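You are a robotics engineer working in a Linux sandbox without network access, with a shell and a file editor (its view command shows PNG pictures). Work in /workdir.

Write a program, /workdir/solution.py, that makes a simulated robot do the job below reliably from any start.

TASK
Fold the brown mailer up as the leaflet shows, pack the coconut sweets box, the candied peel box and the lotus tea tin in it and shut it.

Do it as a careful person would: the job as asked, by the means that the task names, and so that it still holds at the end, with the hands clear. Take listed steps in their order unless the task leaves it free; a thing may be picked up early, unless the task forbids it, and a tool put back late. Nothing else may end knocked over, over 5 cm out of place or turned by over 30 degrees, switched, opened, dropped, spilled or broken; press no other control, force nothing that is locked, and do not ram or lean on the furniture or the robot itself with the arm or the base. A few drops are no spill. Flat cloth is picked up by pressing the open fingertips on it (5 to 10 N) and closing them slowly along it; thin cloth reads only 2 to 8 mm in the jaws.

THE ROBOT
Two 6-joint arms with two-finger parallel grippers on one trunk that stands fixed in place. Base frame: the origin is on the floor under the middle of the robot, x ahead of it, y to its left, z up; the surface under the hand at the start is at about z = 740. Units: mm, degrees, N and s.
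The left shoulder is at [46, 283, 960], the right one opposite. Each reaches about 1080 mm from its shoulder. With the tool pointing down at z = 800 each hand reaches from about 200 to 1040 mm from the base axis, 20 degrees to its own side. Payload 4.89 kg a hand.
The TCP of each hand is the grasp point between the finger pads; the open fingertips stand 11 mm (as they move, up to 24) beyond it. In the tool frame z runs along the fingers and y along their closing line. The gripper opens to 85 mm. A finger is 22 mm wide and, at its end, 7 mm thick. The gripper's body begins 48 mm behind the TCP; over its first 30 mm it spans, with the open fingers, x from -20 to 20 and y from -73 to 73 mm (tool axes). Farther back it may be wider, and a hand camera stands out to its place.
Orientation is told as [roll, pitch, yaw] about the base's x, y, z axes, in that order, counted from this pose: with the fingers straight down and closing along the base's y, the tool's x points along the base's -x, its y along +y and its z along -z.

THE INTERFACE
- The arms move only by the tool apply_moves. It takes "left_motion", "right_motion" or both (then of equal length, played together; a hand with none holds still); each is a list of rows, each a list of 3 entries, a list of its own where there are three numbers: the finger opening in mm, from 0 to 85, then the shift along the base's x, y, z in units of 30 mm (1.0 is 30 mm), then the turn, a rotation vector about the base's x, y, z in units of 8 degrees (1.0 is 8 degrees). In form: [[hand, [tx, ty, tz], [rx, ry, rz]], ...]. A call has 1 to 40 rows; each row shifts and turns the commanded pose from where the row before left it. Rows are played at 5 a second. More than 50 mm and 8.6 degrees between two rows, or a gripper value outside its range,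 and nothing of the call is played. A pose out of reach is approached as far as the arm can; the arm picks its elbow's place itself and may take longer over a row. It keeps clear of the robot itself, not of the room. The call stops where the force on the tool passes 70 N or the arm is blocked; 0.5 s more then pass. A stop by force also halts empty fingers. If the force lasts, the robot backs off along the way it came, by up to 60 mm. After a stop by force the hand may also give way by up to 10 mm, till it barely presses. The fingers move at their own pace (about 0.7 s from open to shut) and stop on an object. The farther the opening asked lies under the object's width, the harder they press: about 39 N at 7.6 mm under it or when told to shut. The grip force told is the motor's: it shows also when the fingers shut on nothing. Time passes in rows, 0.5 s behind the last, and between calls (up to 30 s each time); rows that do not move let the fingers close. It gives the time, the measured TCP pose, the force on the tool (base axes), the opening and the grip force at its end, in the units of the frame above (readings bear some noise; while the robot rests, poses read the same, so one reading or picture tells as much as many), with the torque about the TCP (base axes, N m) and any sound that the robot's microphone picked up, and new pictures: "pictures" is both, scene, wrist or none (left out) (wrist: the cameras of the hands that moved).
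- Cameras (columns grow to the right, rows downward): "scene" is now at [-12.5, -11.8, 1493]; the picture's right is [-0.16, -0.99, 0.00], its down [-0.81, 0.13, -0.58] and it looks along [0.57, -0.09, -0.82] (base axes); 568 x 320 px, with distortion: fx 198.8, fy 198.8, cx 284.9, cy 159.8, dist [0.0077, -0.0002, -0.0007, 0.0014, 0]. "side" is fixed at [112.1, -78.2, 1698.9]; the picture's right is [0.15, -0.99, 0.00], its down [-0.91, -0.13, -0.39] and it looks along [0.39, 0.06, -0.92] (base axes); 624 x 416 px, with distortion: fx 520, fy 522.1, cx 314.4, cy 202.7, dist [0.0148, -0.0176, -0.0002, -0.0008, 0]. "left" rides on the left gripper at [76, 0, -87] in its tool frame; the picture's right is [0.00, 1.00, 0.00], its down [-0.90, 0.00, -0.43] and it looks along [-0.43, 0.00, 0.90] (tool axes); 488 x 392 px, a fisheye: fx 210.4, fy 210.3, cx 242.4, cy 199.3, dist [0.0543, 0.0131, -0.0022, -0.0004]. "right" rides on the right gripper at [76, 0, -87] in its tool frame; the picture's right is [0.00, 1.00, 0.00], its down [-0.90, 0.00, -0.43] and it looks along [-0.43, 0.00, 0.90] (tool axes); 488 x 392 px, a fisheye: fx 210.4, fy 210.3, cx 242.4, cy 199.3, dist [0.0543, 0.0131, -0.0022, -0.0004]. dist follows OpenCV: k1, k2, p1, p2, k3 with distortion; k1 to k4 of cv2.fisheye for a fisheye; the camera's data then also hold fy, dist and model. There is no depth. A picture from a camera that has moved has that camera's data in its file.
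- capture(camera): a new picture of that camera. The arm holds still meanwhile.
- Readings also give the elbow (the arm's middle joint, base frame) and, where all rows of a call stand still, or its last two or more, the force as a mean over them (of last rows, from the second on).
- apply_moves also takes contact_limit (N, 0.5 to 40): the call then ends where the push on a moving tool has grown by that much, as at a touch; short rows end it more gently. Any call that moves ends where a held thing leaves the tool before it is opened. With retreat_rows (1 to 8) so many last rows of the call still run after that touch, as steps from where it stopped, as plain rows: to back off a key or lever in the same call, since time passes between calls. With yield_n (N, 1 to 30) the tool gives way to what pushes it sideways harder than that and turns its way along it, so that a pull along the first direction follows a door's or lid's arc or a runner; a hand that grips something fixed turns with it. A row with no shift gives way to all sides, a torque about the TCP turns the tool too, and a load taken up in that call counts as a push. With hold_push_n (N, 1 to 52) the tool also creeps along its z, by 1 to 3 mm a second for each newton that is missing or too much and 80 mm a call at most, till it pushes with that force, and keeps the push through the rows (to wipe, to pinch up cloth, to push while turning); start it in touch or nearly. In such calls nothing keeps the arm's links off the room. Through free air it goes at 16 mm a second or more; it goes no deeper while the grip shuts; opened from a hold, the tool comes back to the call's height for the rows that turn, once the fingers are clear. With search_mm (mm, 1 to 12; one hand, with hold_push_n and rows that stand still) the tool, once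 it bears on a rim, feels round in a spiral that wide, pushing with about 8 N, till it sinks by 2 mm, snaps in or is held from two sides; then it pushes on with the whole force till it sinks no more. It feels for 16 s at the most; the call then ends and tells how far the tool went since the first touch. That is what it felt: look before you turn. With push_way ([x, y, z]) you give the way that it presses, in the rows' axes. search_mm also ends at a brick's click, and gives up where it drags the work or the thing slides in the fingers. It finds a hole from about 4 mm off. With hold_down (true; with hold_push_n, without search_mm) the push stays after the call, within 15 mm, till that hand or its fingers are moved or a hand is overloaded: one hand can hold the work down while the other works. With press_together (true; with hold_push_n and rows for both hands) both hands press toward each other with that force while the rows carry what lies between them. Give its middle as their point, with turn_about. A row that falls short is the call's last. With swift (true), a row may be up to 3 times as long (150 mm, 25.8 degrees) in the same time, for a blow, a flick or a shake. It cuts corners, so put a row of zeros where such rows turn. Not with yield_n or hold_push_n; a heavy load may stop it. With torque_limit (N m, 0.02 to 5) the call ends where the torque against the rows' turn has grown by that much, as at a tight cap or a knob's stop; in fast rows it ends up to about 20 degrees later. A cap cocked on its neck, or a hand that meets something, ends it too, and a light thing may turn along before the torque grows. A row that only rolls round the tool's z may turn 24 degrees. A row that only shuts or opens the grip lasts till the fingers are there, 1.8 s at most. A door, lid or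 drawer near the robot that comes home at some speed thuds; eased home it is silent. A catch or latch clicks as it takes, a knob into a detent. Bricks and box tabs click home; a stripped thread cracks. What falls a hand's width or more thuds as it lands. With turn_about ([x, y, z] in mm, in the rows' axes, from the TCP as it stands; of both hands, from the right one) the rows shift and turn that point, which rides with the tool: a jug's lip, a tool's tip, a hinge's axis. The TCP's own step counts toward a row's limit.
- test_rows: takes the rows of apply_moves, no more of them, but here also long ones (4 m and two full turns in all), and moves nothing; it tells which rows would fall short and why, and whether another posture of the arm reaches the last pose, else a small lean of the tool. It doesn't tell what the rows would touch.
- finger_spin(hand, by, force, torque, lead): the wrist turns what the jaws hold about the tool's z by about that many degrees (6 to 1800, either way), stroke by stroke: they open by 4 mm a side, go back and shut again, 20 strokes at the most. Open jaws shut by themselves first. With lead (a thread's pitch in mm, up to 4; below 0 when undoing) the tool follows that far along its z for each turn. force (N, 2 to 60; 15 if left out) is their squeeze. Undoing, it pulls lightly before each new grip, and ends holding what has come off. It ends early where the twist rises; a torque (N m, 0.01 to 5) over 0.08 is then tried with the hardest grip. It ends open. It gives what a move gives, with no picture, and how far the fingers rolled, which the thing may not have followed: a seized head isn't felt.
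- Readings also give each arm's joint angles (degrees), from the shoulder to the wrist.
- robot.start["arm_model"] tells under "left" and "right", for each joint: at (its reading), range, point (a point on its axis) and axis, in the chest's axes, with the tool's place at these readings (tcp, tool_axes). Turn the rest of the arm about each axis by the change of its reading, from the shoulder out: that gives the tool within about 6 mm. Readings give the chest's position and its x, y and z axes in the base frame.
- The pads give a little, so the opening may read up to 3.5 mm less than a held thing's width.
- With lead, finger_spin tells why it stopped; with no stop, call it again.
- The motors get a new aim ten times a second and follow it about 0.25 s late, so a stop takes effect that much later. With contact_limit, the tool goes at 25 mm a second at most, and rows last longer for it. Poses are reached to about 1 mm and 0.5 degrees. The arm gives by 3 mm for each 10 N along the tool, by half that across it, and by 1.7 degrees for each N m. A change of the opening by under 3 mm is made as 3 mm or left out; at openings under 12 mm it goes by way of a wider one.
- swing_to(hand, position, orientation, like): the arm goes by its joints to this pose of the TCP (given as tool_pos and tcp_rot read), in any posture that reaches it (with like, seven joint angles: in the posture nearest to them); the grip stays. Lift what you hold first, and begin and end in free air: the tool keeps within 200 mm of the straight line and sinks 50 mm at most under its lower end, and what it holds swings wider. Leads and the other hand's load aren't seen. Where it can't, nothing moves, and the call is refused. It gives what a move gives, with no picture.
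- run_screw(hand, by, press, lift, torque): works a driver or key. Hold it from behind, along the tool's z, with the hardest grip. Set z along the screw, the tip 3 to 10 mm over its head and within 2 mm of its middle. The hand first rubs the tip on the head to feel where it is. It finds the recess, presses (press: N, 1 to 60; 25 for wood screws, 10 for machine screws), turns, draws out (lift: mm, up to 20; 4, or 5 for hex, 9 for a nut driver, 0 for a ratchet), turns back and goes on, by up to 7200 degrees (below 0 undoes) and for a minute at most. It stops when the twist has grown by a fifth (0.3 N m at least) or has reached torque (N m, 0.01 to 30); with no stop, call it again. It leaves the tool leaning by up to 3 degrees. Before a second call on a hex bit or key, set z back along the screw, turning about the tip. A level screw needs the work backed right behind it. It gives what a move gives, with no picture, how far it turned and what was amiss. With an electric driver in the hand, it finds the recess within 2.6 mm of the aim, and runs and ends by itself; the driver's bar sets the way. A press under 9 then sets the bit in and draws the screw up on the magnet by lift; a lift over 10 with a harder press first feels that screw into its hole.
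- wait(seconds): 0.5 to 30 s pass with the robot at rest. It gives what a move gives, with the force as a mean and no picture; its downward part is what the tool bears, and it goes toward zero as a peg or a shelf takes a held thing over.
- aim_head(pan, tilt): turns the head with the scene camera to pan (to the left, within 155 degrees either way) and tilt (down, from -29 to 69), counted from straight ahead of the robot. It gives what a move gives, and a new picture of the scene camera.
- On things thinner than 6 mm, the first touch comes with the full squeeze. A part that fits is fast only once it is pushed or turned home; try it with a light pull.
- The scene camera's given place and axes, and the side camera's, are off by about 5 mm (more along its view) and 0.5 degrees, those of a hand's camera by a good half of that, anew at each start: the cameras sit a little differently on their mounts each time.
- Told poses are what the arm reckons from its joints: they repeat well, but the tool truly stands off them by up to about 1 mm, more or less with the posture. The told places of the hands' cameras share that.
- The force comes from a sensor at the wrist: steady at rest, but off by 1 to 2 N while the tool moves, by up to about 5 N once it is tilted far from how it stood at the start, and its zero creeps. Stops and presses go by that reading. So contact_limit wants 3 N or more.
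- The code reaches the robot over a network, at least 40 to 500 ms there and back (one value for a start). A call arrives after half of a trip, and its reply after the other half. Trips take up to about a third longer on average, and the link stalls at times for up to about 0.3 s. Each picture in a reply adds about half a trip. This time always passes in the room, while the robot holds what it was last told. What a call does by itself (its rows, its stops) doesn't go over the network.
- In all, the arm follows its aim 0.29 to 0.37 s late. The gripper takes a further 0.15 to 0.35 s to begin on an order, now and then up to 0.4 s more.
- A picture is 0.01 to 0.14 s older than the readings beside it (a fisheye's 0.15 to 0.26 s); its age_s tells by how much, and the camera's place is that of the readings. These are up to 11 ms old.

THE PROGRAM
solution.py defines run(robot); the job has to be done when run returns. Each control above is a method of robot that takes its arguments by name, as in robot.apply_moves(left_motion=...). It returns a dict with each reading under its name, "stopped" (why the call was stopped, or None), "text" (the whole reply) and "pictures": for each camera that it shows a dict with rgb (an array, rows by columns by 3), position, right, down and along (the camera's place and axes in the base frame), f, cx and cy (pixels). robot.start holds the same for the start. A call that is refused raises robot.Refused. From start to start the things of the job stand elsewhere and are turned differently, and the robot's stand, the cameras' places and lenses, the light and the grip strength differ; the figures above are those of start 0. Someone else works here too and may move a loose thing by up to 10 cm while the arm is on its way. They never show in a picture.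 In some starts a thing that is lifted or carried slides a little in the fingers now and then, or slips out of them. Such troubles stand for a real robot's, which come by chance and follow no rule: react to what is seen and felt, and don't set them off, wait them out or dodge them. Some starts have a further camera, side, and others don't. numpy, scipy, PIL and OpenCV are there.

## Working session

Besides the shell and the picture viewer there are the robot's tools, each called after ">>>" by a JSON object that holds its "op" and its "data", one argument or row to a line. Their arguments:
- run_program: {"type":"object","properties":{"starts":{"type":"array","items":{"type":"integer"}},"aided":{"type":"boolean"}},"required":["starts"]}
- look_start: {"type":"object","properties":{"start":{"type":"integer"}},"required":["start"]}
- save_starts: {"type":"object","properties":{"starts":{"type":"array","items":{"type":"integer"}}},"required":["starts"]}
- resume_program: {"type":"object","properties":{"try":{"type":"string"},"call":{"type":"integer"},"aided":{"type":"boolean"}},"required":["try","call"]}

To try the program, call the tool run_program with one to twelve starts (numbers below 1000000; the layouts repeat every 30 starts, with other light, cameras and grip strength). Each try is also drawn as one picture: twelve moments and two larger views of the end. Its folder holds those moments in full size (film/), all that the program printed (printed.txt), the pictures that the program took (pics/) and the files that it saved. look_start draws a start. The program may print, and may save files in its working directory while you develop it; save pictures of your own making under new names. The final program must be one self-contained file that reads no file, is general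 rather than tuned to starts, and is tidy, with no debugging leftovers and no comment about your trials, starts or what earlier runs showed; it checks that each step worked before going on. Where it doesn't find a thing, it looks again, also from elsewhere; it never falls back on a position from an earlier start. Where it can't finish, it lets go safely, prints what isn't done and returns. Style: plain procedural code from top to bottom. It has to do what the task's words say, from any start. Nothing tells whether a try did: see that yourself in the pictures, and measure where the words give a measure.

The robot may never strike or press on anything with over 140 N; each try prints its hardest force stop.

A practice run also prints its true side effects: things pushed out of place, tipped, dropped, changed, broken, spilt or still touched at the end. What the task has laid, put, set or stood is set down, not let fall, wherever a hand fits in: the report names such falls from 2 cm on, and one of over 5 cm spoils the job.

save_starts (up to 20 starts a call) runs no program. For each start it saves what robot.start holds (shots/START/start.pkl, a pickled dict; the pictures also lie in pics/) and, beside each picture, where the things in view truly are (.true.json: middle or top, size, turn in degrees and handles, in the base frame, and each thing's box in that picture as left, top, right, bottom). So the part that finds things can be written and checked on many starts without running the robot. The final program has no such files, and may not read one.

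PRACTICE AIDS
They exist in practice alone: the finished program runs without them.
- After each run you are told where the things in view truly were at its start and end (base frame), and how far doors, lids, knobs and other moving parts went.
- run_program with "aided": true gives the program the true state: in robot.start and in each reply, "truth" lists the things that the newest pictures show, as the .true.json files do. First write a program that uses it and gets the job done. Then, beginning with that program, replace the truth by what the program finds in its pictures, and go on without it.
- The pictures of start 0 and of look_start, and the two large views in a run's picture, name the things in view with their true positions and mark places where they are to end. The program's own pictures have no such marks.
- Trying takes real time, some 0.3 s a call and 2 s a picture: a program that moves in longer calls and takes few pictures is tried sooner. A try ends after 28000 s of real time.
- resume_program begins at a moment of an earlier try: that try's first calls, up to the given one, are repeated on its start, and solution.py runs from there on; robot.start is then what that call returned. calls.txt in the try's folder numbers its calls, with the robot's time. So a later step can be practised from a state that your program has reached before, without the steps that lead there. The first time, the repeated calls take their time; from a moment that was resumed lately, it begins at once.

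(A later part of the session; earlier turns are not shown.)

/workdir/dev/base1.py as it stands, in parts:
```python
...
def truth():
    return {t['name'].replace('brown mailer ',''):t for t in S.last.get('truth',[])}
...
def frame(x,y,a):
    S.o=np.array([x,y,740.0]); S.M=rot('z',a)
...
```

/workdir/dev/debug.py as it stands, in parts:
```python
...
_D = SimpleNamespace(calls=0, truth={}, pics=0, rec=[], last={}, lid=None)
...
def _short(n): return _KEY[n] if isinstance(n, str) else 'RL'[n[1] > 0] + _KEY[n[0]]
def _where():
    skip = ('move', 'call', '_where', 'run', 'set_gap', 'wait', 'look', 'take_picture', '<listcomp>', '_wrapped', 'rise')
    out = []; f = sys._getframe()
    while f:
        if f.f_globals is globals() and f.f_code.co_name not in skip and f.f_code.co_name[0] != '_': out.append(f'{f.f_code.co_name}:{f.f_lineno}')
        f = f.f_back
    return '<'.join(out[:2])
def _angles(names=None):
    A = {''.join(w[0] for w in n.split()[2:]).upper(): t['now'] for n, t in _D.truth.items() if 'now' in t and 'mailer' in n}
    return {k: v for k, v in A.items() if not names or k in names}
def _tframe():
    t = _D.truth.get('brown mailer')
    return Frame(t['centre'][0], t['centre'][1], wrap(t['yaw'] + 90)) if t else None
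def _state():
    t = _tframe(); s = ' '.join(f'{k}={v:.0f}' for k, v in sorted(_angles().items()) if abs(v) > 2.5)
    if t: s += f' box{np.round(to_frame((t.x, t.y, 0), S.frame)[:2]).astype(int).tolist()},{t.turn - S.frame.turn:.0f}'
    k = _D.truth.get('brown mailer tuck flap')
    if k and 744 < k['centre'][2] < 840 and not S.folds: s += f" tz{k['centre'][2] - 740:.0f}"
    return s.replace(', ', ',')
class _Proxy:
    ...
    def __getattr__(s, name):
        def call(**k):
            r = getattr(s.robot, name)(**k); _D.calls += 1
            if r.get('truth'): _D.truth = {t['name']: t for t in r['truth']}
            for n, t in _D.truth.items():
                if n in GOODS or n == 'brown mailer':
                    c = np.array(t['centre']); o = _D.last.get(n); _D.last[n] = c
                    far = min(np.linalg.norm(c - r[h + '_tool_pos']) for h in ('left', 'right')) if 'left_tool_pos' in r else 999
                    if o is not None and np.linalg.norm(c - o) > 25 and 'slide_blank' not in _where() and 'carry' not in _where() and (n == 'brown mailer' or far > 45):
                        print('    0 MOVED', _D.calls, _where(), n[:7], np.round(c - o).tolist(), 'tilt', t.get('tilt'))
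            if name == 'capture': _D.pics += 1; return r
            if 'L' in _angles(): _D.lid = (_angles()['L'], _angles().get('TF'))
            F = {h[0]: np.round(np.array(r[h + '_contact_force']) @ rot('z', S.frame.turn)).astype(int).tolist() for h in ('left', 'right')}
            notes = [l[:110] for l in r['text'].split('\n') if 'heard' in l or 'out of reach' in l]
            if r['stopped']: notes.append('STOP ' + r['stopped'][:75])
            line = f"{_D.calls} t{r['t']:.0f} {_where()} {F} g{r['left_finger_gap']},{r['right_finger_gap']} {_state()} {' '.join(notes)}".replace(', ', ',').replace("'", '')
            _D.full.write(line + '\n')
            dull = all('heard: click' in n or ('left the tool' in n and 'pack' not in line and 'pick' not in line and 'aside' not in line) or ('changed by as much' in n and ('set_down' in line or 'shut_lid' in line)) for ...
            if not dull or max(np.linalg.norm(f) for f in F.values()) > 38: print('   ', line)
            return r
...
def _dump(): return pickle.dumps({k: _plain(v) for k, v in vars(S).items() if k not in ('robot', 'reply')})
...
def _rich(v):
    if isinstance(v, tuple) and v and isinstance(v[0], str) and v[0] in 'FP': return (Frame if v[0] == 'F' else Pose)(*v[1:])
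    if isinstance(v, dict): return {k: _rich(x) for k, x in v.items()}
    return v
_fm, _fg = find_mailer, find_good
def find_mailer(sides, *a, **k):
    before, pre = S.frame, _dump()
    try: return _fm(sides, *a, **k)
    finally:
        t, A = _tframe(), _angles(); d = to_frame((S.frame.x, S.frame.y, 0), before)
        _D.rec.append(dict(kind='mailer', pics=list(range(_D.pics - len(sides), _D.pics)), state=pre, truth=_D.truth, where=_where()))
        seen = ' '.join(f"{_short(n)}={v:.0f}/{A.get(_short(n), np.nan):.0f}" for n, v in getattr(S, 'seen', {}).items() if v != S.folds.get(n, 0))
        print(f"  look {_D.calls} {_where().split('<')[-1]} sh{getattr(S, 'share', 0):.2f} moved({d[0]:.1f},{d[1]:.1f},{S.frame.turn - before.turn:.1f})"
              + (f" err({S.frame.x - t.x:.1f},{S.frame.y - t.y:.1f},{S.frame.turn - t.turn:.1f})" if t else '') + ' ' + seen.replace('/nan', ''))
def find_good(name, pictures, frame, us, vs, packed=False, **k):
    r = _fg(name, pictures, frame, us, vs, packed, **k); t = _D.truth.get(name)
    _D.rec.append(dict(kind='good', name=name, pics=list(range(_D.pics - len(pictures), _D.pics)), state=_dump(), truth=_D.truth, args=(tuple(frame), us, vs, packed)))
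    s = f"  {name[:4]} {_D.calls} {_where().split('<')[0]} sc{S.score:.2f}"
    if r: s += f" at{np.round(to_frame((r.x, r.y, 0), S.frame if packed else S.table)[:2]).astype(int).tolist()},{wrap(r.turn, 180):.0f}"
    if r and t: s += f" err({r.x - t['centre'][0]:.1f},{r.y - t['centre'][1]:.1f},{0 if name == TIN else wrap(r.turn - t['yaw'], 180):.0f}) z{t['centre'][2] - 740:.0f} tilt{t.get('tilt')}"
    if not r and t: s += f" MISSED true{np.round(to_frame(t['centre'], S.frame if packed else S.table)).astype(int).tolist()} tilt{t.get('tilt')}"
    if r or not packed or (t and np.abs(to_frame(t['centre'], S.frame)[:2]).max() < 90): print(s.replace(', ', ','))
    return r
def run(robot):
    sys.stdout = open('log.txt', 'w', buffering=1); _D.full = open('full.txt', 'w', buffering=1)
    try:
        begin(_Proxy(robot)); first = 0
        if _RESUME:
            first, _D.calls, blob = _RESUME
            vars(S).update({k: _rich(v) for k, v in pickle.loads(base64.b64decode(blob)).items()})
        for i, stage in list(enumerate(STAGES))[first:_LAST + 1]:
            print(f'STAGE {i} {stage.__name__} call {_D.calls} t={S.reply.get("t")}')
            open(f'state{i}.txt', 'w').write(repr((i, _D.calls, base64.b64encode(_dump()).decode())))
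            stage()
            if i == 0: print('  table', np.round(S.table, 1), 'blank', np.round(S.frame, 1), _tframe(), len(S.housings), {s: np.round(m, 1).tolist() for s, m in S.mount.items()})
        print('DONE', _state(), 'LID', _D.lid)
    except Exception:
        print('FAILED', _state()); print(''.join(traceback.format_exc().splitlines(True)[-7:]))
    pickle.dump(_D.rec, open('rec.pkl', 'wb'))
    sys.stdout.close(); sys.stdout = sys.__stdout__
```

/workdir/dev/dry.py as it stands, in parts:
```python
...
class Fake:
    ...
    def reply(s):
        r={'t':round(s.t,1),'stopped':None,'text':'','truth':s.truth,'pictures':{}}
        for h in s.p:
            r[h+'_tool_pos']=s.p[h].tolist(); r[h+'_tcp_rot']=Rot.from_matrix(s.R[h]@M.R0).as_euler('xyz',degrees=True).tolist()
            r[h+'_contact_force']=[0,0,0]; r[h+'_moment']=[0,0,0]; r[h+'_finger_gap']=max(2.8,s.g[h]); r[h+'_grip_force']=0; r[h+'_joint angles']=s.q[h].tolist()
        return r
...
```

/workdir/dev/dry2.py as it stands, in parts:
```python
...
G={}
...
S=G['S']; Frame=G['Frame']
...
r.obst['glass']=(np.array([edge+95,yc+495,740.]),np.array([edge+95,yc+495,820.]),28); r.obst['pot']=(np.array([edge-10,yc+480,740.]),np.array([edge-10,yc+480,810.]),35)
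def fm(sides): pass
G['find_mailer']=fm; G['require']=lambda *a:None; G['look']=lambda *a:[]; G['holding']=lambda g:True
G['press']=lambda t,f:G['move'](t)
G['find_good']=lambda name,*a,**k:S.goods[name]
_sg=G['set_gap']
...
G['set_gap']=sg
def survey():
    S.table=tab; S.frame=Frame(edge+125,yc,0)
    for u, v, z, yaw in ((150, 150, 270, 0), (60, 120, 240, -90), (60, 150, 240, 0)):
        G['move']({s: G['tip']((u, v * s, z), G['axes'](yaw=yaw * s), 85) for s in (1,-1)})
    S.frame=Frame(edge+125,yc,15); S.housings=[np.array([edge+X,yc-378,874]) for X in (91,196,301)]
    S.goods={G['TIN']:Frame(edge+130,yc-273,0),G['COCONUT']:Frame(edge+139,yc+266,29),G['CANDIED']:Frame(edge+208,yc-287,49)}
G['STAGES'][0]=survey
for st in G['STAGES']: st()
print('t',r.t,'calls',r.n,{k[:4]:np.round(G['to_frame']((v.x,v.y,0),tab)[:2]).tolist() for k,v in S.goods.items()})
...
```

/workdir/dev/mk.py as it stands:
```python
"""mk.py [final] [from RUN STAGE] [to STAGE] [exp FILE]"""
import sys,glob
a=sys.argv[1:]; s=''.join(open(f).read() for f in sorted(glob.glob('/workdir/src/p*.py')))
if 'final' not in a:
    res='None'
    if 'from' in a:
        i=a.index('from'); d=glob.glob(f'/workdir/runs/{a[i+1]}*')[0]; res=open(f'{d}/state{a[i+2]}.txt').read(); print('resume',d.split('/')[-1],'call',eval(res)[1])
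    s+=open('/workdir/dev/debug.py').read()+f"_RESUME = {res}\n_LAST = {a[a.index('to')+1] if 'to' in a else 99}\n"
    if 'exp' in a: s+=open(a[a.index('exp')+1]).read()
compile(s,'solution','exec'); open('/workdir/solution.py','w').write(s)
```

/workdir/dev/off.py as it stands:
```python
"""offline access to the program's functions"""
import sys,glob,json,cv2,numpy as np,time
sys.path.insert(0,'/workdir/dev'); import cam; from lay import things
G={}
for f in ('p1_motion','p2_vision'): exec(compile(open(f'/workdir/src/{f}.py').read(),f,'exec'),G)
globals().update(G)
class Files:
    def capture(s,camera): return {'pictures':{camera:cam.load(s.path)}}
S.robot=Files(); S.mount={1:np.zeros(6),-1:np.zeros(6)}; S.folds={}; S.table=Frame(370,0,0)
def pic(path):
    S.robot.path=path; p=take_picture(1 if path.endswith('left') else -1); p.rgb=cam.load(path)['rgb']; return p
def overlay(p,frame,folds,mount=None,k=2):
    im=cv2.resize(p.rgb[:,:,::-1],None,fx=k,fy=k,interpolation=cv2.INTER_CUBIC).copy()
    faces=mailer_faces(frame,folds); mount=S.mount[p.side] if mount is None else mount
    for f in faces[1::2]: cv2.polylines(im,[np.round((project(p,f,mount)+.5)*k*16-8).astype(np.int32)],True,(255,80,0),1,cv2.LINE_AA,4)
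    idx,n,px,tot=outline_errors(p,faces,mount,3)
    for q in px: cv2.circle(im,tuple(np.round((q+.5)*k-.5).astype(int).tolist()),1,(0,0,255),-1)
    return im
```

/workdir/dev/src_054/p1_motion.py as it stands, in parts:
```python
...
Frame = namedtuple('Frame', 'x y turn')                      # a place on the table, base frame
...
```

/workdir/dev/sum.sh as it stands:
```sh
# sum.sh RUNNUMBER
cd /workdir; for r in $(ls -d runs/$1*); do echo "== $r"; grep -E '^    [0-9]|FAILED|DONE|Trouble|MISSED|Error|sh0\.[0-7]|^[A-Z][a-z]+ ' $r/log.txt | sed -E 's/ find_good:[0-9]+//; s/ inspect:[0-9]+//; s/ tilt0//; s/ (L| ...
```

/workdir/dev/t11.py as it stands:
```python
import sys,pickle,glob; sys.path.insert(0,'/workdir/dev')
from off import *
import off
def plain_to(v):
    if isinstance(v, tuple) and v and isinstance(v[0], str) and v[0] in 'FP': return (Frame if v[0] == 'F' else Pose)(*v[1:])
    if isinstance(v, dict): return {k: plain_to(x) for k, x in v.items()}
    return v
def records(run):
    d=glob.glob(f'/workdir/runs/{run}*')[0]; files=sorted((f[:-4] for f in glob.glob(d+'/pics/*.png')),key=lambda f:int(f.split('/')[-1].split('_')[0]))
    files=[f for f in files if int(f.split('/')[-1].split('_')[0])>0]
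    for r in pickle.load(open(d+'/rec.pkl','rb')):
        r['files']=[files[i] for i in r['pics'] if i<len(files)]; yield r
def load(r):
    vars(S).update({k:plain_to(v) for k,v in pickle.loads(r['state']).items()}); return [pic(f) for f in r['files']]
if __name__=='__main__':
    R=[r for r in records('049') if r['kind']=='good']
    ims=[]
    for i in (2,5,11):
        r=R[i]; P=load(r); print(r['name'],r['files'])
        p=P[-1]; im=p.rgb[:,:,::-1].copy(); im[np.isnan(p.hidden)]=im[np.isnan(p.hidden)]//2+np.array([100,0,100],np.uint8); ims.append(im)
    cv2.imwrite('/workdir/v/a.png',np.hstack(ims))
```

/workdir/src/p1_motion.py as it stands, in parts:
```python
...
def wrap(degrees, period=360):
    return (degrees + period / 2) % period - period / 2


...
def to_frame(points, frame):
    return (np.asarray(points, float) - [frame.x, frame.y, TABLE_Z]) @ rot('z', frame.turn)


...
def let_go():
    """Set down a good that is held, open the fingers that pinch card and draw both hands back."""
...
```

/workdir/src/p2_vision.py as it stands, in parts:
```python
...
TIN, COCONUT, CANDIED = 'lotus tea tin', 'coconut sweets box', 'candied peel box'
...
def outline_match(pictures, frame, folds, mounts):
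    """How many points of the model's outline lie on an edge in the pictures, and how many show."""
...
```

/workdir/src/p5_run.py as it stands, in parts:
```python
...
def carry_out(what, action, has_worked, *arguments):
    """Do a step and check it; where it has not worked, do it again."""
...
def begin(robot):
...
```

```bash
cd /workdir && python3 - <<'E'
p='/workdir/dev/debug.py'; s=open(p).read()
a=s.index('_fm, _fg = find_mailer')
s=s[:a]+'''_fm, _fg = find_mailer, find_good
def find_mailer(pictures, states):
    before, pre = S.frame, _dump()
    fit, state = _fm(pictures, states)
    t, A = _tframe(), _angles(); d = to_frame((fit.frame.x, fit.frame.y, 0), before)
    _D.rec.append(dict(kind='mailer', pics=list(range(_D.pics - len(pictures), _D.pics)), state=pre, states=list(states), truth=_D.truth, where=_where()))
    seen = ' '.join(f"{_short(n)}={fit.folds[n]:.0f}/{A.get(_short(n), np.nan):.0f}" for n in state)
    print(f"  look {_D.calls} {_I.stack(0)[2].function} sh{fit.share:.2f} moved({d[0]:.1f},{d[1]:.1f},{fit.frame.turn - before.turn:.1f})"
          + (f" err({fit.frame.x - t.x:.1f},{fit.frame.y - t.y:.1f},{fit.frame.turn - t.turn:.1f})" if t else '') + ' ' + seen.replace('/nan', ''))
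    return fit, state
def find_good(name, pictures, frame, us, vs, packed=False, **k):
    r, score = _fg(name, pictures, frame, us, vs, packed, **k); t = _D.truth.get(name)
    _D.rec.append(dict(kind='good', name=name, pics=list(range(_D.pics - len(pictures), _D.pics)), state=_dump(), truth=_D.truth, args=(tuple(frame), us, vs, packed)))
    s = f"  {name[:4]} {_D.calls} {_I.stack(0)[1].function} sc{score:.2f} at{np.round(to_frame((r.x, r.y, 0), S.frame if packed else S.table)[:2]).astype(int).tolist()},{wrap(r.turn, 180):.0f}"
    if t: s += f" err({r.x - t['centre'][0]:.1f},{r.y - t['centre'][1]:.1f},{0 if name == TIN else wrap(r.turn - t['yaw'], 180):.0f}) z{t['centre'][2] - 740:.0f} tilt{t.get('tilt')}"
    if t and (score < 0.62 or np.hypot(r.x - t['centre'][0], r.y - t['centre'][1]) > 7): s += ' MISSED'
    print(s.replace(', ', ','))
    return r, score
_TRY = [0]
def _counted(f):
    def g(*a):
        ok = f(*a)
        if not ok: print('RETRY', f.__name__, a, _D.calls, _state())
        return ok
    return g
def run(robot):
    sys.stdout = open('log.txt', 'w', buffering=1); _D.full = open('full.txt', 'w', buffering=1)
    try:
        begin(_Proxy(robot)); first = 0
        if _RESUME:
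            first, _D.calls, blob = _RESUME
            vars(S).update({k: _rich(v) for k, v in pickle.loads(base64.b64decode(blob)).items()})
        for i, step in list(enumerate([('survey', survey, lambda: True)] + STEPS))[first:_LAST + 1]:
            print(f'STAGE {i} {step[0]} call {_D.calls} t={S.reply.get("t")}')
            open(f'state{i}.txt', 'w').write(repr((i, _D.calls, base64.b64encode(_dump()).decode())))
            if i: carry_out(step[0], step[1], _counted(step[2]), *step[3:])
            else:
                survey(); print('  table', np.round(S.table, 1).tolist(), 'blank', np.round(S.frame, 1).tolist(), len(S.housings))
        print('DONE', _state(), 'LID', _D.lid, 't', S.reply['t'])
    except Exception as e:
        print('FAILED', _state()); print(''.join(traceback.format_exc().splitlines(True)[-7:]))
        if isinstance(e, Trouble): let_go()
    pickle.dump(_D.rec, open('rec.pkl', 'wb'))
    sys.stdout.close(); sys.stdout = sys.__stdout__
'''
s=s.replace("('move', 'call', '_where', 'run', 'set_gap', 'wait', 'look', 'take_picture', '<listcomp>', '_wrapped', 'rise')","('move', 'call', '_where', 'run', 'set_gap', 'wait', 'look', 'take_picture', '<listcomp>', 'carry', 'carry_out', 'g')")
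s=s.replace("'slide_blank' not in _where() and 'carry' not in _where()","'slide_to' not in _where() and 'hold_at' not in _where() and 'nudge' not in _where()")
s=s.replace("('set_down' in line or 'shut_lid' in line)","('lower' in line or 'shut_lid' in line)")
s=s.replace("744 < k['centre'][2] < 840 and not S.folds","744 < k['centre'][2] < 840 and S.folds.get('back', 0) < 10")
open(p,'w').write(s)

p='/workdir/dev/dry2.py'; s=open(p).read()
s=s.replace('''def fm(sides): pass
G['find_mailer']=fm;''','''G['find_mailer']=lambda pictures,states:(G['Fit'](S.frame,S.folds,None,1),{});''')
s=s.replace("G['find_good']=lambda name,*a,**k:S.goods[name]","G['find_good']=lambda name,*a,**k:((Frame(*G['to_base']((0,G['PACKING'][name][4]*S.tin_side,0),S.frame)[:2],0),1) if k.get('packed') else (S.goods[name],1)); G['locate']=lambda *a:None")
s=s.replace('''G['STAGES'][0]=survey
for st in G['STAGES']: st()''','''survey()
for st in G['STEPS']: st[1](*st[3:]); st[2](*st[3:])''')
open(p,'w').write(s)
p='/workdir/dev/sum.sh'; s=open(p).read()
s=s.replace("FAILED|DONE|","FAILED|DONE|RETRY|")
open(p,'w').write(s)
E
python3 dev/mk.py && time python3 dev/dry2.py 450 -60 2>&1 | cut -c1-200; python3 dev/dry2.py 300 60 2>&1 | cut -c1-200
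```

```text
raise_side_wall:243 [12] hands=6@12 
lock_side_wall:260>square_back_wall:196 [17] l.j4=1@15 l.ik=-13@15 
lock_side_wall:260>square_back_wall:197 [5]  l.spring/TF=6@4 l.link/TF=2@5
lock_side_wall:260>square_back_wall:199 [5]  l.spring/TF=5@1
raise_side_wall:243 [12] hands=6@12 
fold_wing:303 [4]  r.body/TF=5@4
fold_wing:304 [2]  r.spring/TF=-1@1 r.body/TF=5@1
fold_wing:308 [2]  r.body/TF=5@1
fold_wing:303 [4]  l.body/TF=5@4
fold_wing:304 [2]  l.spring/TF=-1@1 l.body/TF=5@1
fold_wing:308 [2]  l.body/TF=5@1
crease_tuck_flap:342 [15] l.w2/table=58@15 
crease_tuck_flap:343 [9] l.w2/table=50@9 
shut_lid:370 [17] l.j4=0@15 
shut_lid:378 [6] hands=14@6 
shut_lid:379 [17] hands=11@1 
t 567.0000000000005 calls 233 {'lotu': [130.0, -273.0], 'coco': [241.0, 260.0], 'cand': [208.0, -287.0]}
low sweep 0:19..159 25:-84..159 50:-164..138 75:-164..155 100:-157..195 125:-149..128 150:-142..133 175:-130..135 200:-89..139 225:-85..116 250:-129..-91 275:-179..-76 300:-181..-85 325:-171..-123
fold_front_wall:146 [5] l.stand=8@5 
fold_front_wall:147 [14] l.stand=9@1 
raise_side_wall:243 [12] hands=6@12 
lock_side_wall:260>square_back_wall:197 [5]  l.spring/TF=6@4 l.link/TF=2@5
lock_side_wall:260>square_back_wall:199 [5]  l.spring/TF=5@1
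raise_side_wall:243 [12] hands=6@12 
lock_side_wall:262 [11] r.w1/H0=18@11 
fold_wing:303 [4]  r.body/TF=5@4
fold_wing:304 [2]  r.spring/TF=-1@1 r.body/TF=5@1
fold_wing:308 [2]  r.body/TF=5@1
fold_wing:303 [4]  l.body/TF=5@4
fold_wing:304 [2]  l.spring/TF=-1@1 l.body/TF=5@1
fold_wing:308 [2]  l.body/TF=5@1
crease_tuck_flap:342 [15] l.w2/table=58@15 
crease_tuck_flap:343 [9] l.w2/table=50@9 
shut_lid:378 [6] hands=14@6 
shut_lid:379 [17] hands=11@1 
t 566.8000000000004 calls 233 {'lotu': [130.0, -273.0], 'coco': [241.0, 260.0], 'cand': [208.0, -287.0]}
low sweep 0:19..159 25:-84..159 50:-164..138 75:-164..155 100:-157..195 125:-149..128 150:-142..133 175:-130..135 200:-89..139 225:-85..116 250:-129..-91 275:-179..-76 300:-181..-85 325:-171..-123
real	0m26.856s
user	0m26.531s
sys	0m0.245s
```

```bash
cd /workdir && sed -n '241,245p;194,197p' src/p3_steps.py
```

```text
    way = [tip((60, 190 * side, 200), axes(yaw=-45 * side)), tip((130, 140 * side, 220), axes(30, 0, -90 * side))]
    move({side: way + [shifted(behind_lid(70), dz=50), behind_lid(70)]})
    move({side: [behind_lid(a) for a in (80, 88, 93)]}, step=15)
          -side: [rolled(grip, 10 - a / 3) for a in (0, 10, 20, 30)]}, step=8)
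    move({side: [under_flap(a) for a in range(40, 91, 10)]}, step=12)
    move({side: [bending(a) for a in range(15, 96, 16)]}, step=8)
    wait(3)
    move({side: [bending(75), bending(45), finger_edge(side, 100, 105, 30, 10, True),
```

>>> {"op": "run_program", "data": {
  "starts": [41,42,43],
  "aided": true
}}

```text
start 41: the program ran to its end; ended at 492 s after 209 calls; force stops 0; side effects: none; picture: runs/055_start41/film.png
truly, at the start (base frame, mm): brown mailer middle [404.0, -74.0, 741.0], turned -71.0 degrees; coconut sweets box middle [533.0, 177.0, 751.0], turned 11.0 degrees; brown mailer inside top [407.0, -72.0, 743.0], turned -71.0 degrees; candied peel box middle [547.0, -324.0, 750.0], turned -30.0 degrees; lotus tea tin middle [606.0, -197.0, 752.0], turned -91.0 degrees; filter housing middle [601.0, -478.0, 807.0], turned -90.0 degrees; filter housing middle [496.0, -478.0, 807.0], turned -90.0 degrees; brown mailer left lid wing middle [514.0, 70.0, 741.0], turned to 0.0 degrees (shut 90.0, open 0.0); brown mailer tuck flap middle [612.0, -4.0, 741.0], turned to -0.0 degrees (shut 90.0, open 0.0); brown mailer left back ear middle [438.0, 55.0, 741.0], turned to 0.0 degrees (shut 90.0, open 0.0); brown mailer lid middle [545.0, -26.0, 741.0], turned to -0.0 degrees (shut 90.0, open 0.0); brown mailer back wall middle [475.0, -50.0, 741.0], turned to -0.0 degrees (shut 90.0, open 0.0); yellow end piece middle [571.0, -558.0, 747.0], turned -90.0 degrees; brown mailer left outer wall middle [365.0, 40.0, 741.0], turned to -0.0 degrees (shut 90.0, open 0.0); brown mailer left wall top middle [356.0, 68.0, 741.0], turned to -0.0 degrees (shut 90.0, open 0.0); brown mailer left inner wall middle [347.0, 96.0, 741.0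], turned to -0.0 degrees (shut 90.0, open 0.0)
truly, at the end (base frame, mm): brown mailer middle [428.0, -27.0, 741.0], turned -90.0 degrees; coconut sweets box middle [533.0, 177.0, 751.0], turned 11.0 degrees; brown mailer inside top [432.0, -27.0, 743.0], turned -90.0 degrees; candied peel box middle [545.0, -325.0, 750.0], turned -1.0 degrees; lotus tea tin middle [628.0, -326.0, 752.0], turned -91.0 degrees; brown mailer tuck flap middle [519.0, -27.0, 907.0], turned to 0.9 degrees (shut 90.0, open 0.0); brown mailer left lid wing middle [503.0, 74.0, 839.0], turned to 0.0 degrees (shut 90.0, open 0.0); brown mailer lid middle [502.0, -27.0, 839.0], turned to 0.6 degrees (shut 90.0, open 0.0); brown mailer left front ear middle [377.0, 84.0, 766.0], turned to -0.7 degrees (shut 90.0, open 0.0); brown mailer right lid wing middle [502.0, -128.0, 839.0], turned to 0.0 degrees (shut 90.0, open 0.0); brown mailer front wall middle [376.0, -27.0, 768.0], turned to 84.1 degrees (shut 90.0, open 0.0); brown mailer left back ear middle [487.0, 84.0, 765.0], turned to -8.4 degrees (shut 90.0, open 0.0); brown mailer left outer wall middle [428.0, 93.0, 742.0], turned to 0.1 degrees (shut 90.0, open 0.0); brown mailer back wall middle [484.0, -27.0, 767.0], turned to 75.2 degrees (shut 90.0, open 0.0); brown mailer left wall top middle [428.0, 123.0, 742.0], turned to -0.5 degrees (shut 90.0, open 0.0); brown mailer left inner wall middle [428.0, 152.0, 742.0], turned to 0.4 degrees (shut 90.0, open 0.0)
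truly, parts that move: brown mailer left lid wing turns from 90 (shut) to 0 (open) degrees: 0 at the start, 0 to 0 on the way, 0 at the end; brown mailer tuck flap turns from 90 (shut) to 0 (open) degrees: -0 at the start, -0 to 1.6 on the way, 0.9 at the end; brown mailer left back ear turns from 90 (shut) to 0 (open) degrees: 0 at the start, -23.5 to 0 on the way, -8.4 at the end; brown mailer lid turns from 90 (shut) to 0 (open) degrees: -0 at the start, -0 to 6.2 on the way, 0.6 at the end; brown mailer back wall turns from 90 (shut) to 0 (open) degrees: -0 at the start, -0 to 146.4 on the way, 75.2 at the end; brown mailer left outer wall turns from 90 (shut) to 0 (open) degrees: -0 at the start, -0 to 0.1 on the way, 0.1 at the end; brown mailer left wall top turns from 90 (shut) to 0 (open) degrees: -0 at the start, -0.6 to 0.4 on the way, -0.5 at the end; brown mailer left inner wall turns from 90 (shut) to 0 (open) degrees: -0 at the start, -0 to 0.7 on the way, 0.4 at the end

start 42: the program ran to its end; ended at 1025 s after 436 calls; force stops 0; side effects: none; picture: runs/055_start42/film.png
truly, at the start (base frame, mm): brown mailer middle [537.0, -88.0, 741.0], turned -66.0 degrees; coconut sweets box middle [673.0, 200.0, 751.0], turned 152.0 degrees; brown mailer inside top [541.0, -87.0, 743.0], turned -66.0 degrees; candied peel box middle [703.0, -306.0, 750.0], turned -10.0 degrees; lotus tea tin middle [534.0, -323.0, 752.0], turned -15.0 degrees; filter housing middle [596.0, -428.0, 807.0], turned -90.0 degrees; filter housing middle [491.0, -428.0, 807.0], turned -90.0 degrees; filter housing middle [701.0, -428.0, 807.0], turned -90.0 degrees; brown mailer left back ear middle [559.0, 43.0, 741.0], turned to 0.0 degrees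 (shut 90.0, open 0.0); brown mailer left lid wing middle [632.0, 65.0, 741.0], turned to 0.0 degrees (shut 90.0, open 0.0); brown mailer left inner wall middle [463.0, 75.0, 741.0], turned to -0.0 degrees (shut 90.0, open 0.0); brown mailer left wall top middle [475.0, 48.0, 741.0], turned to -0.0 degrees (shut 90.0, open 0.0); yellow end piece middle [581.0, -508.0, 747.0], turned -90.0 degrees; brown mailer left outer wall middle [488.0, 21.0, 741.0], turned to -0.0 degrees (shut 90.0, open 0.0); yellow end piece middle [671.0, -508.0, 747.0], turned -90.0 degrees; yellow end piece middle [491.0, -508.0, 747.0], turned -90.0 degrees
truly, at the end (base frame, mm): brown mailer middle [532.0, -40.0, 741.0], turned -86.0 degrees; coconut sweets box middle [534.0, 12.0, 754.0], turned -178.0 degrees; brown mailer inside top [535.0, -40.0, 743.0], turned -86.0 degrees; candied peel box middle [537.0, -44.0, 753.0], turned 3.0 degrees; lotus tea tin middle [552.0, -92.0, 755.0], turned 32.0 degrees; brown mailer right wall top middle [538.0, -130.0, 794.0], turned to 91.1 degrees (shut 90.0, open 0.0); brown mailer left wall top middle [525.0, 50.0, 795.0], turned to 89.5 degrees (shut 90.0, open 0.0); brown mailer right lid wing middle [538.0, -121.0, 773.0], turned to 93.3 degrees (shut 90.0, open 0.0); brown mailer right outer wall middle [539.0, -133.0, 768.0], turned to 89.5 degrees (shut 90.0, open 0.0); brown mailer left lid wing middle [526.0, 40.0, 773.0], turned to 93.8 degrees (shut 90.0, open 0.0); brown mailer left outer wall middle [524.0, 53.0, 768.0], turned to 89.5 degrees (shut 90.0, open 0.0); brown mailer right inner wall middle [538.0, -126.0, 769.0], turned to 88.1 degrees (shut 90.0, open 0.0); brown mailer left inner wall middle [525.0, 46.0, 769.0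], turned to 89.8 degrees (shut 90.0, open 0.0); brown mailer right front ear middle [510.0, -132.0, 767.0], turned to 89.4 degrees (shut 90.0, open 0.0); brown mailer left back ear middle [552.0, 52.0, 766.0], turned to 89.4 degrees (shut 90.0, open 0.0); brown mailer right back ear middle [566.0, -128.0, 766.0], turned to 89.4 degrees (shut 90.0, open 0.0)
truly, parts that move: brown mailer left back ear turns from 90 (shut) to 0 (open) degrees: 0 at the start, -25 to 141.6 on the way, 89.4 at the end; brown mailer left lid wing turns from 90 (shut) to 0 (open) degrees: 0 at the start, -1.1 to 160 on the way, 93.8 at the end; brown mailer left inner wall turns from 90 (shut) to 0 (open) degrees: -0 at the start, -0 to 103.6 on the way, 89.8 at the end; brown mailer left wall top turns from 90 (shut) to 0 (open) degrees: -0 at the start, -0.5 to 94.8 on the way, 89.5 at the end; brown mailer left outer wall turns from 90 (shut) to 0 (open) degrees: -0 at the start, -0.2 to 90.5 on the way, 89.5 at the end; brown mailer right back ear turns from 90 (shut) to 0 (open) degrees: 0 at the start, -25 to 143.6 on the way, 89.4 at the end; brown mailer right outer wall turns from 90 (shut) to 0 (open) degrees: -0 at the start, -0.4 to 90.5 on the way, 89.5 at the end; brown mailer right lid wing turns from 90 (shut) to 0 (open) degrees: 0 at the start, 0 to 158 on the way, 93.3 at the end

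start 43: the program ran to its end; ended at 597 s after 248 calls; force stops 0; side effects: none; picture: runs/055_start43/film.png
truly, at the start (base frame, mm): brown mailer middle [472.0, 57.0, 741.0], turned -103.0 degrees; coconut sweets box middle [534.0, 338.0, 751.0], turned -61.0 degrees; brown mailer inside top [476.0, 56.0, 743.0], turned -103.0 degrees; candied peel box middle [511.0, -228.0, 750.0], turned 156.0 degrees; lotus tea tin middle [606.0, -173.0, 752.0], turned 42.0 degrees; filter housing middle [651.0, -328.0, 807.0], turned -90.0 degrees; filter housing middle [546.0, -328.0, 807.0], turned -90.0 degrees; brown mailer left lid wing middle [640.0, 123.0, 741.0], turned to 0.0 degrees (shut 90.0, open 0.0); brown mailer left back ear middle [568.0, 149.0, 741.0], turned to 0.0 degrees (shut 90.0, open 0.0); brown mailer left inner wall middle [511.0, 231.0, 741.0], turned to -0.0 degrees (shut 90.0, open 0.0); brown mailer left wall top middle [504.0, 203.0, 741.0], turned to -0.0 degrees (shut 90.0, open 0.0); leaflet middle [836.0, 63.0, 873.0], turned -86.0 degrees; filter housing middle [441.0, -328.0, 807.0], turned -90.0 degrees; brown mailer left outer wall middle [498.0, 174.0, 741.0], turned to -0.0 degrees (shut 90.0, open 0.0); yellow end piece middle [621.0, -408.0, 747.0], turned -90.0 degrees; yellow end piece middle [531.0, -408.0, 747.0], turned -90.0 degrees
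truly, at the end (base frame, mm): brown mailer middle [482.0, 29.0, 741.0], turned -89.0 degrees; coconut sweets box middle [591.0, 311.0, 751.0], turned 0.0 degrees; brown mailer inside top [486.0, 30.0, 743.0], turned -89.0 degrees; candied peel box middle [679.0, -194.0, 750.0], turned -179.0 degrees; lotus tea tin middle [606.0, -173.0, 752.0], turned 42.0 degrees; brown mailer tuck flap middle [574.0, 31.0, 907.0], turned to 0.8 degrees (shut 90.0, open 0.0); brown mailer right lid wing middle [558.0, -71.0, 839.0], turned to -0.0 degrees (shut 90.0, open 0.0); brown mailer lid middle [556.0, 30.0, 839.0], turned to 0.5 degrees (shut 90.0, open 0.0); brown mailer right front ear middle [452.0, -63.0, 769.0], turned to 83.2 degrees (shut 90.0, open 0.0); brown mailer left lid wing middle [555.0, 131.0, 839.0], turned to 0.0 degrees (shut 90.0, open 0.0); brown mailer right back ear middle [518.0, -62.0, 771.0], turned to 84.5 degrees (shut 90.0, open 0.0); brown mailer front wall middle [430.0, 29.0, 768.0], turned to 82.6 degrees (shut 90.0, open 0.0); brown mailer right outer wall middle [483.0, -91.0, 742.0], turned to 0.0 degrees (shut 90.0, open 0.0); brown mailer back wall middle [538.0, 30.0, 767.0], turned to 75.0 degrees (shut 90.0, open 0.0); brown mailer right wall top middle [484.0, -120.0, 742.0], turned to 0.2 degrees (shut 90.0, open 0.0); brown mailer right inner wall middle [484.0, -149.0, 742.0], turned to -0.0 degrees (shut 90.0, open 0.0)
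truly, parts that move: brown mailer left lid wing turns from 90 (shut) to 0 (open) degrees: 0 at the start, 0 to 0 on the way, 0 at the end; brown mailer left back ear turns from 90 (shut) to 0 (open) degrees: 0 at the start, -19.7 to 140.6 on the way, 82.3 at the end; brown mailer left inner wall turns from 90 (shut) to 0 (open) degrees: -0 at the start, -0 to 0.7 on the way, 0.4 at the end; brown mailer left wall top turns from 90 (shut) to 0 (open) degrees: -0 at the start, -0.6 to 0.4 on the way, -0.4 at the end; brown mailer left outer wall turns from 90 (shut) to 0 (open) degrees: -0 at the start, -0.1 to 0.2 on the way, 0.1 at the end; brown mailer right lid wing turns from 90 (shut) to 0 (open) degrees: 0 at the start, 0 to 0 on the way, -0 at the end; brown mailer lid turns from 90 (shut) to 0 (open) degrees: -0 at the start, -0 to 6.5 on the way, 0.5 at the end; brown mailer right back ear turns from 90 (shut) to 0 (open) degrees: 0 at the start, -19.7 to 143.1 on the way, 84.5 at the end
```

```bash
cd /workdir && for s in 41 42 43; do echo == $s; sed -E 's/ tilt0//' runs/055_start$s/log.txt | grep -v "locate\|pick_up" | cut -c1-140 | awk '!(/ears_are_in/ && c++>7)' | head -70; done
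```

```text
== 41
STAGE 0 survey call 0 t=0.0
  table [303.1, -95.7, -0.2] blank [404.2, -73.2, 18.3] 3
STAGE 1 clear the work place call 16 t=17.0
While trying to clear the work place: the candied peel box is not in the jaws.
  look 44 work_place_is_clear sh0.96 moved(-0.3,-0.5,0.0) err(0.1,0.3,-0.7) 
RETRY work_place_is_clear () 44  box[0,0],1
  look 63 work_place_is_clear sh0.96 moved(0.2,0.1,0.0) err(0.3,0.4,-0.7) 
STAGE 2 fold up the back wall call 63 t=89.7
  look 72 slide_to_edge sh0.92 moved(8.1,3.2,4.1) err(0.1,0.1,-0.2) 
  look 81 slide_to_edge sh0.96 moved(3.2,0.4,1.4) err(0.2,0.3,0.2) 
  look 90 slide_to_edge sh0.96 moved(2.0,0.1,0.9) err(-0.0,0.1,-0.4) 
  look 109 back_wall_stands sh0.91 moved(-2.0,0.8,-0.3) err(0.0,-0.1,-0.7) BW=83
STAGE 3 fold up the front wall call 109 t=180.4
  look 122 front_wall_stands sh0.95 moved(1.6,0.5,-0.7) err(0.6,0.4,-0.4) FW=84
STAGE 4 fold in the right ears call 122 t=219.7
  look 129 hold_at sh0.82 moved(0.1,0.2,-0.2) err(0.5,0.9,-0.4) 
  look 140 ears_are_in sh0.91 moved(0.4,0.6,0.1) err(0.9,1.5,-0.4) RBE=85 RFE=40/84
RETRY ears_are_in (-1,) 140 BW=79 FW=90 LBE=-8 RFE=84 box[-1,-1],0
  look 151 ears_are_in sh0.89 moved(-0.2,-0.3,-0.0) err(0.6,1.2,-0.4) RBE=85 RFE=40/87
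RETRY ears_are_in (-1,) 151 BW=76 FW=90 LBE=-8 RFE=87 box[-1,-1],0
  look 162 ears_are_in sh0.89 moved(0.1,-0.1,0.0) err(0.7,1.2,-0.4) RBE=85 RFE=40/87
RETRY ears_are_in (-1,) 162 BW=76 FW=90 LBE=-8 RFE=87 box[-1,-1],0
  look 173 ears_are_in sh0.89 moved(-0.1,0.1,-0.0) err(0.6,1.3,-0.4) RBE=85 RFE=40/87
RETRY ears_are_in (-1,) 173 BW=75 FW=90 LBE=-8 RFE=87 box[-1,-1],0
FAILED BW=75 FW=90 LBE=-8 RFE=87 box[-1,-1],0
Traceback (most recent call last):
  File "solution.py", line 1337, in run
    if i: carry_out(step[0], step[1], _counted(step[2]), *step[3:])
          ~~~~~~~~~^^^^^^^^^^^^^^^^^^^^^^^^^^^^^^^^^^^^^^^^^^^^^^^^
  File "solution.py", line 1218, in carry_out
    raise Trouble(f'could not {what}')
<run_path>.Trouble: could not fold in the right ears

== 42
STAGE 0 survey call 0 t=0.0
  table [403.0, -47.0, 0.5] blank [538.0, -88.8, 24.7] 3
STAGE 1 clear the work place call 20 t=25.6
  look 28 work_place_is_clear sh0.96 moved(0.6,0.1,-0.0) err(1.5,-0.4,0.7) 
STAGE 2 fold up the back wall call 28 t=34.9
  look 38 slide_to_edge sh0.91 moved(13.8,-5.5,6.4) err(1.1,0.3,0.9) 
  look 48 slide_to_edge sh0.93 moved(4.1,-1.4,2.2) err(0.3,0.3,0.7) 
  look 59 slide_to_edge sh0.93 moved(2.0,-0.7,0.8) err(0.2,-0.1,0.3) 
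  look 78 back_wall_stands sh0.91 moved(-2.6,1.3,-0.2) err(0.6,0.1,0.1) BW=82
STAGE 3 fold up the front wall call 78 t=134.2
  look 91 front_wall_stands sh0.94 moved(0.4,0.5,-0.6) err(0.0,-0.4,0.5) FW=83
STAGE 4 fold in the right ears call 91 t=171.7
  look 98 hold_at sh0.79 moved(1.6,1.0,0.5) err(1.0,0.2,-0.0) 
  look 109 ears_are_in sh0.88 moved(0.5,-0.9,-0.0) err(1.5,-0.8,-0.0) RBE=85 RFE=40/84
RETRY ears_are_in (-1,) 109 BW=79 FW=90 LBE=-9 RFE=84 box[-1,1],0
  look 120 ears_are_in sh0.86 moved(0.0,-0.2,-0.1) err(1.5,-0.9,-0.1) RBE=85 RFE=40/86
RETRY ears_are_in (-1,) 120 BW=78 FW=90 LBE=-9 RFE=86 box[-2,1],0
  look 131 ears_are_in sh0.87 moved(-0.1,0.5,0.0) err(1.4,-0.4,-0.1) RBE=85 RFE=40/87
RETRY ears_are_in (-1,) 131 BW=77 FW=90 LBE=-9 RFE=87 box[-1,0],0
  look 142 ears_are_in sh0.85 moved(-0.0,-0.2,-0.0) err(1.4,-0.6,-0.1) RBE=85 RFE=40/87
RETRY ears_are_in (-1,) 142 BW=77 FW=90 LBE=-9 RFE=87 box[-1,1],0
STAGE 5 fold in the left ears call 175 t=442.0
  look 180 hold_at sh0.90 moved(-0.6,1.1,0.1) err(1.1,0.4,-0.0) 
  look 187 hold_at sh0.90 moved(-2.1,1.1,0.3) err(1.0,1.2,0.8) 
STAGE 6 raise the left side wall call 220 t=572.0
  look 230 side_wall_is_raised sh0.92 moved(0.6,1.6,-0.3) err(0.8,1.4,0.3) LOW=50 LWT=40 LIW=8
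STAGE 7 lock the left side wall call 230 t=594.4
  look 256 side_wall_is_locked sh0.89 moved(-0.1,-0.7,0.2) err(0.7,-0.3,0.5) LOW=90 LWT=90 LIW=90 FW=90/90 BW=90/88 LBE=90 LFE=90/89
STAGE 8 raise the right side wall call 256 t=648.4
  look 261 hold_at sh0.95 moved(-0.1,-0.4,-0.2) err(0.7,-0.6,0.3) 
  look 268 hold_at sh0.88 moved(0.5,-0.4,0.6) err(0.9,-0.3,0.1) 
  look 278 side_wall_is_raised sh0.84 moved(0.8,0.4,-0.2) err(0.6,0.2,-0.1) ROW=50 RWT=40 RIW=8
STAGE 9 lock the right side wall call 278 t=690.5
  look 300 side_wall_is_locked sh0.83 moved(0.1,-0.0,0.2) err(0.7,-0.8,0.1) ROW=90 RWT=90 RIW=90 FW=90/90 BW=90/89 RBE=90 RFE=90/89
STAGE 10 place the mailer for packing call 300 t=731.1
  look 305 hold_at sh0.95 moved(0.2,0.1,0.1) err(1.1,-0.8,0.6) 
  look 310 stands_for_packing sh0.95 moved(0.4,0.5,-0.4) err(0.5,-0.2,0.2) 
STAGE 11 pack the lotus tea tin call 310 t=745.6
  look 330 is_packed sh0.95 moved(0.1,0.2,0.1) err(0.6,-0.0,0.3) 
  lotu 333 is_packed sc0.71 at[16,-53],0 err(-0.2,0.6,0) z15
STAGE 12 pack the coconut sweets box call 334 t=789.7
  look 354 is_packed sh0.95 moved(0.4,-0.0,-0.0) err(0.9,-0.0,0.3) 
  coco 357 is_packed sc0.83 at[4,51],-4 err(-1.3,-1.0,-2) z14
STAGE 13 pack the candied peel box call 358 t=832.6
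  look 374 is_packed sh0.96 moved(-0.1,-0.1,-0.1) err(0.8,-0.1,0.2) 
  cand 377 is_packed sc0.88 at[4,-3],2 err(-0.2,0.9,2) z13
STAGE 14 fold the left wing call 378 t=869.2
  look 390 wing_is_folded sh0.96 moved(1.2,-0.0,-0.3) err(1.1,-0.2,-0.1) LLW=97/94
STAGE 15 fold the right wing call 390 t=901.0
  look 402 wing_is_folded sh0.97 moved(1.2,-0.4,0.3) err(1.3,-0.6,0.2) RLW=97/93
STAGE 16 crease the tuck flap call 402 t=934.2
  look 420 tuck_flap_is_creased sh0.98 moved(0.1,0.8,-0.1) err(1.4,0.2,0.1) TF=56/57
STAGE 17 shut the lid call 420 t=976.7
  look 436 lid_is_shut sh0.98 moved(1.3,-0.6,4.5) err(0.7,-0.4,0.6) L=90 TF=90
DONE LBE=89 LIW=90 LLW=94 LOW=90 LWT=90 RBE=89 RFE=89 RIW=88 RLW=93 ROW=90 RWT=91 box[-1,0],-1 LID (91.4, 88.1) t 1024.3
== 43
STAGE 0 survey call 0 t=0.0
  table [352.6, 50.8, 0.2] blank [472.2, 56.3, -12.4] 3
STAGE 1 clear the work place call 16 t=14.3
  look 46 work_place_is_clear sh0.97 moved(0.0,0.4,-0.0) err(0.3,-0.3,0.6) 
STAGE 2 fold up the back wall call 46 t=59.8
  look 55 slide_to_edge sh0.93 moved(10.6,4.8,-3.4) err(0.3,-0.1,-0.2) 
  look 64 slide_to_edge sh0.95 moved(3.2,0.7,-0.8) err(-0.1,-0.2,0.5) 
  look 73 slide_to_edge sh0.92 moved(0.9,0.2,-0.4) err(0.6,0.3,-0.1) 
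  look 92 back_wall_stands sh0.93 moved(-2.8,1.2,0.0) err(-0.2,0.5,-0.1) BW=82
STAGE 3 fold up the front wall call 92 t=144.8
  look 105 front_wall_stands sh0.96 moved(2.2,0.6,-1.5) err(-0.1,0.1,0.4) FW=82
STAGE 4 fold in the right ears call 105 t=180.2
  look 112 hold_at sh0.82 moved(2.0,0.6,0.4) err(0.4,-0.1,0.7) 
  look 123 ears_are_in sh0.86 moved(0.1,0.5,-0.1) err(0.5,0.4,0.6) RBE=85 RFE=40/81
RETRY ears_are_in (-1,) 123 BW=79 FW=90 LBE=-6 RFE=81 box[-1,0],-1
  look 134 ears_are_in sh0.87 moved(-0.0,-0.1,-0.0) err(0.5,0.3,0.6) RBE=85 RFE=40/84
RETRY ears_are_in (-1,) 134 BW=77 FW=90 LBE=-6 RFE=84 box[0,0],-1
  look 145 ears_are_in sh0.88 moved(-0.4,0.1,0.0) err(0.0,0.4,0.6) RBE=85 RFE=40/84
RETRY ears_are_in (-1,) 145 BW=76 FW=90 LBE=-6 RFE=84 box[0,0],-1
  look 156 ears_are_in sh0.87 moved(0.2,-0.2,-0.0) err(0.3,0.2,0.5) RBE=85 RFE=85/84
STAGE 5 fold in the left ears call 156 t=330.3
  look 161 hold_at sh0.85 moved(-0.2,0.2,0.1) err(0.1,0.4,0.7) 
  look 168 hold_at sh0.83 moved(4.5,-0.6,0.3) err(0.3,0.7,0.5) 
  look 179 ears_are_in sh0.90 moved(0.0,-0.7,0.0) err(0.3,0.0,0.5) LBE=85 LFE=40/80
FAILED BW=75 FW=89 LFE=92 RBE=84 RFE=83 box[-1,0],-1
Traceback (most recent call last):
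  File "solution.py", line 1337, in run
    if i: carry_out(step[0], step[1], _counted(step[2]), *step[3:])
          ~~~~~~~~~^^^^^^^^^^^^^^^^^^^^^^^^^^^^^^^^^^^^^^^^^^^^^^^^
  File "solution.py", line 1218, in carry_out
    raise Trouble(f'could not {what}')
<run_path>.Trouble: could not fold in the left ears
```

```bash
cd /workdir && cat > dev/t14.py <<'E'
import sys; sys.path.insert(0,'/workdir/dev')
from t11 import *
ims=[]
for run in ('055_start41','055_start42','055_start43'):
    R=[r for r in records(run) if r['kind']=='mailer' and len(r['states'])==9]
    for r in (R[0],R[-1]):
        P=load(r); side=P[0].side; fit,st=find_mailer(P,[{}])
        out=[]
        for n in (('front ear',side),('back ear',side)):
            ev=[outline_match(P,fit.frame,{**fit.folds,n:a},S.mount) for a in range(0,91,15)]
            out.append([round(2*a-b) for a,b in ev])
        print(run,side,out)
    ims.append(np.hstack([overlay(P[0],fit.frame,{**fit.folds,('front ear',side):a},k=3)[300:900,250:1250] for a in (85,0)]))
cv2.imwrite('/workdir/v/a.png',cv2.resize(np.vstack(ims[1:]),None,fx=.8,fy=.8))
E
python3 dev/t14.py
```

```text
055_start41 -1 [[180, 199, 220, 221, 219, 221, 221], [178, 191, 198, 222, 220, 222, 221]]
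055_start41 -1 [[175, 189, 212, 215, 217, 216, 212], [176, 189, 196, 213, 212, 212, 214]]
055_start42 -1 [[162, 178, 201, 201, 201, 199, 198], [154, 170, 178, 200, 197, 199, 199]]
055_start42 1 [[176, 196, 219, 219, 223, 220, 218], [199, 209, 220, 217, 216, 218, 218]]
055_start43 -1 [[159, 178, 210, 204, 204, 205, 202], [176, 186, 199, 204, 205, 203, 203]]
055_start43 1 [[184, 208, 234, 231, 231, 230, 226], [204, 213, 222, 230, 227, 228, 228]]
```

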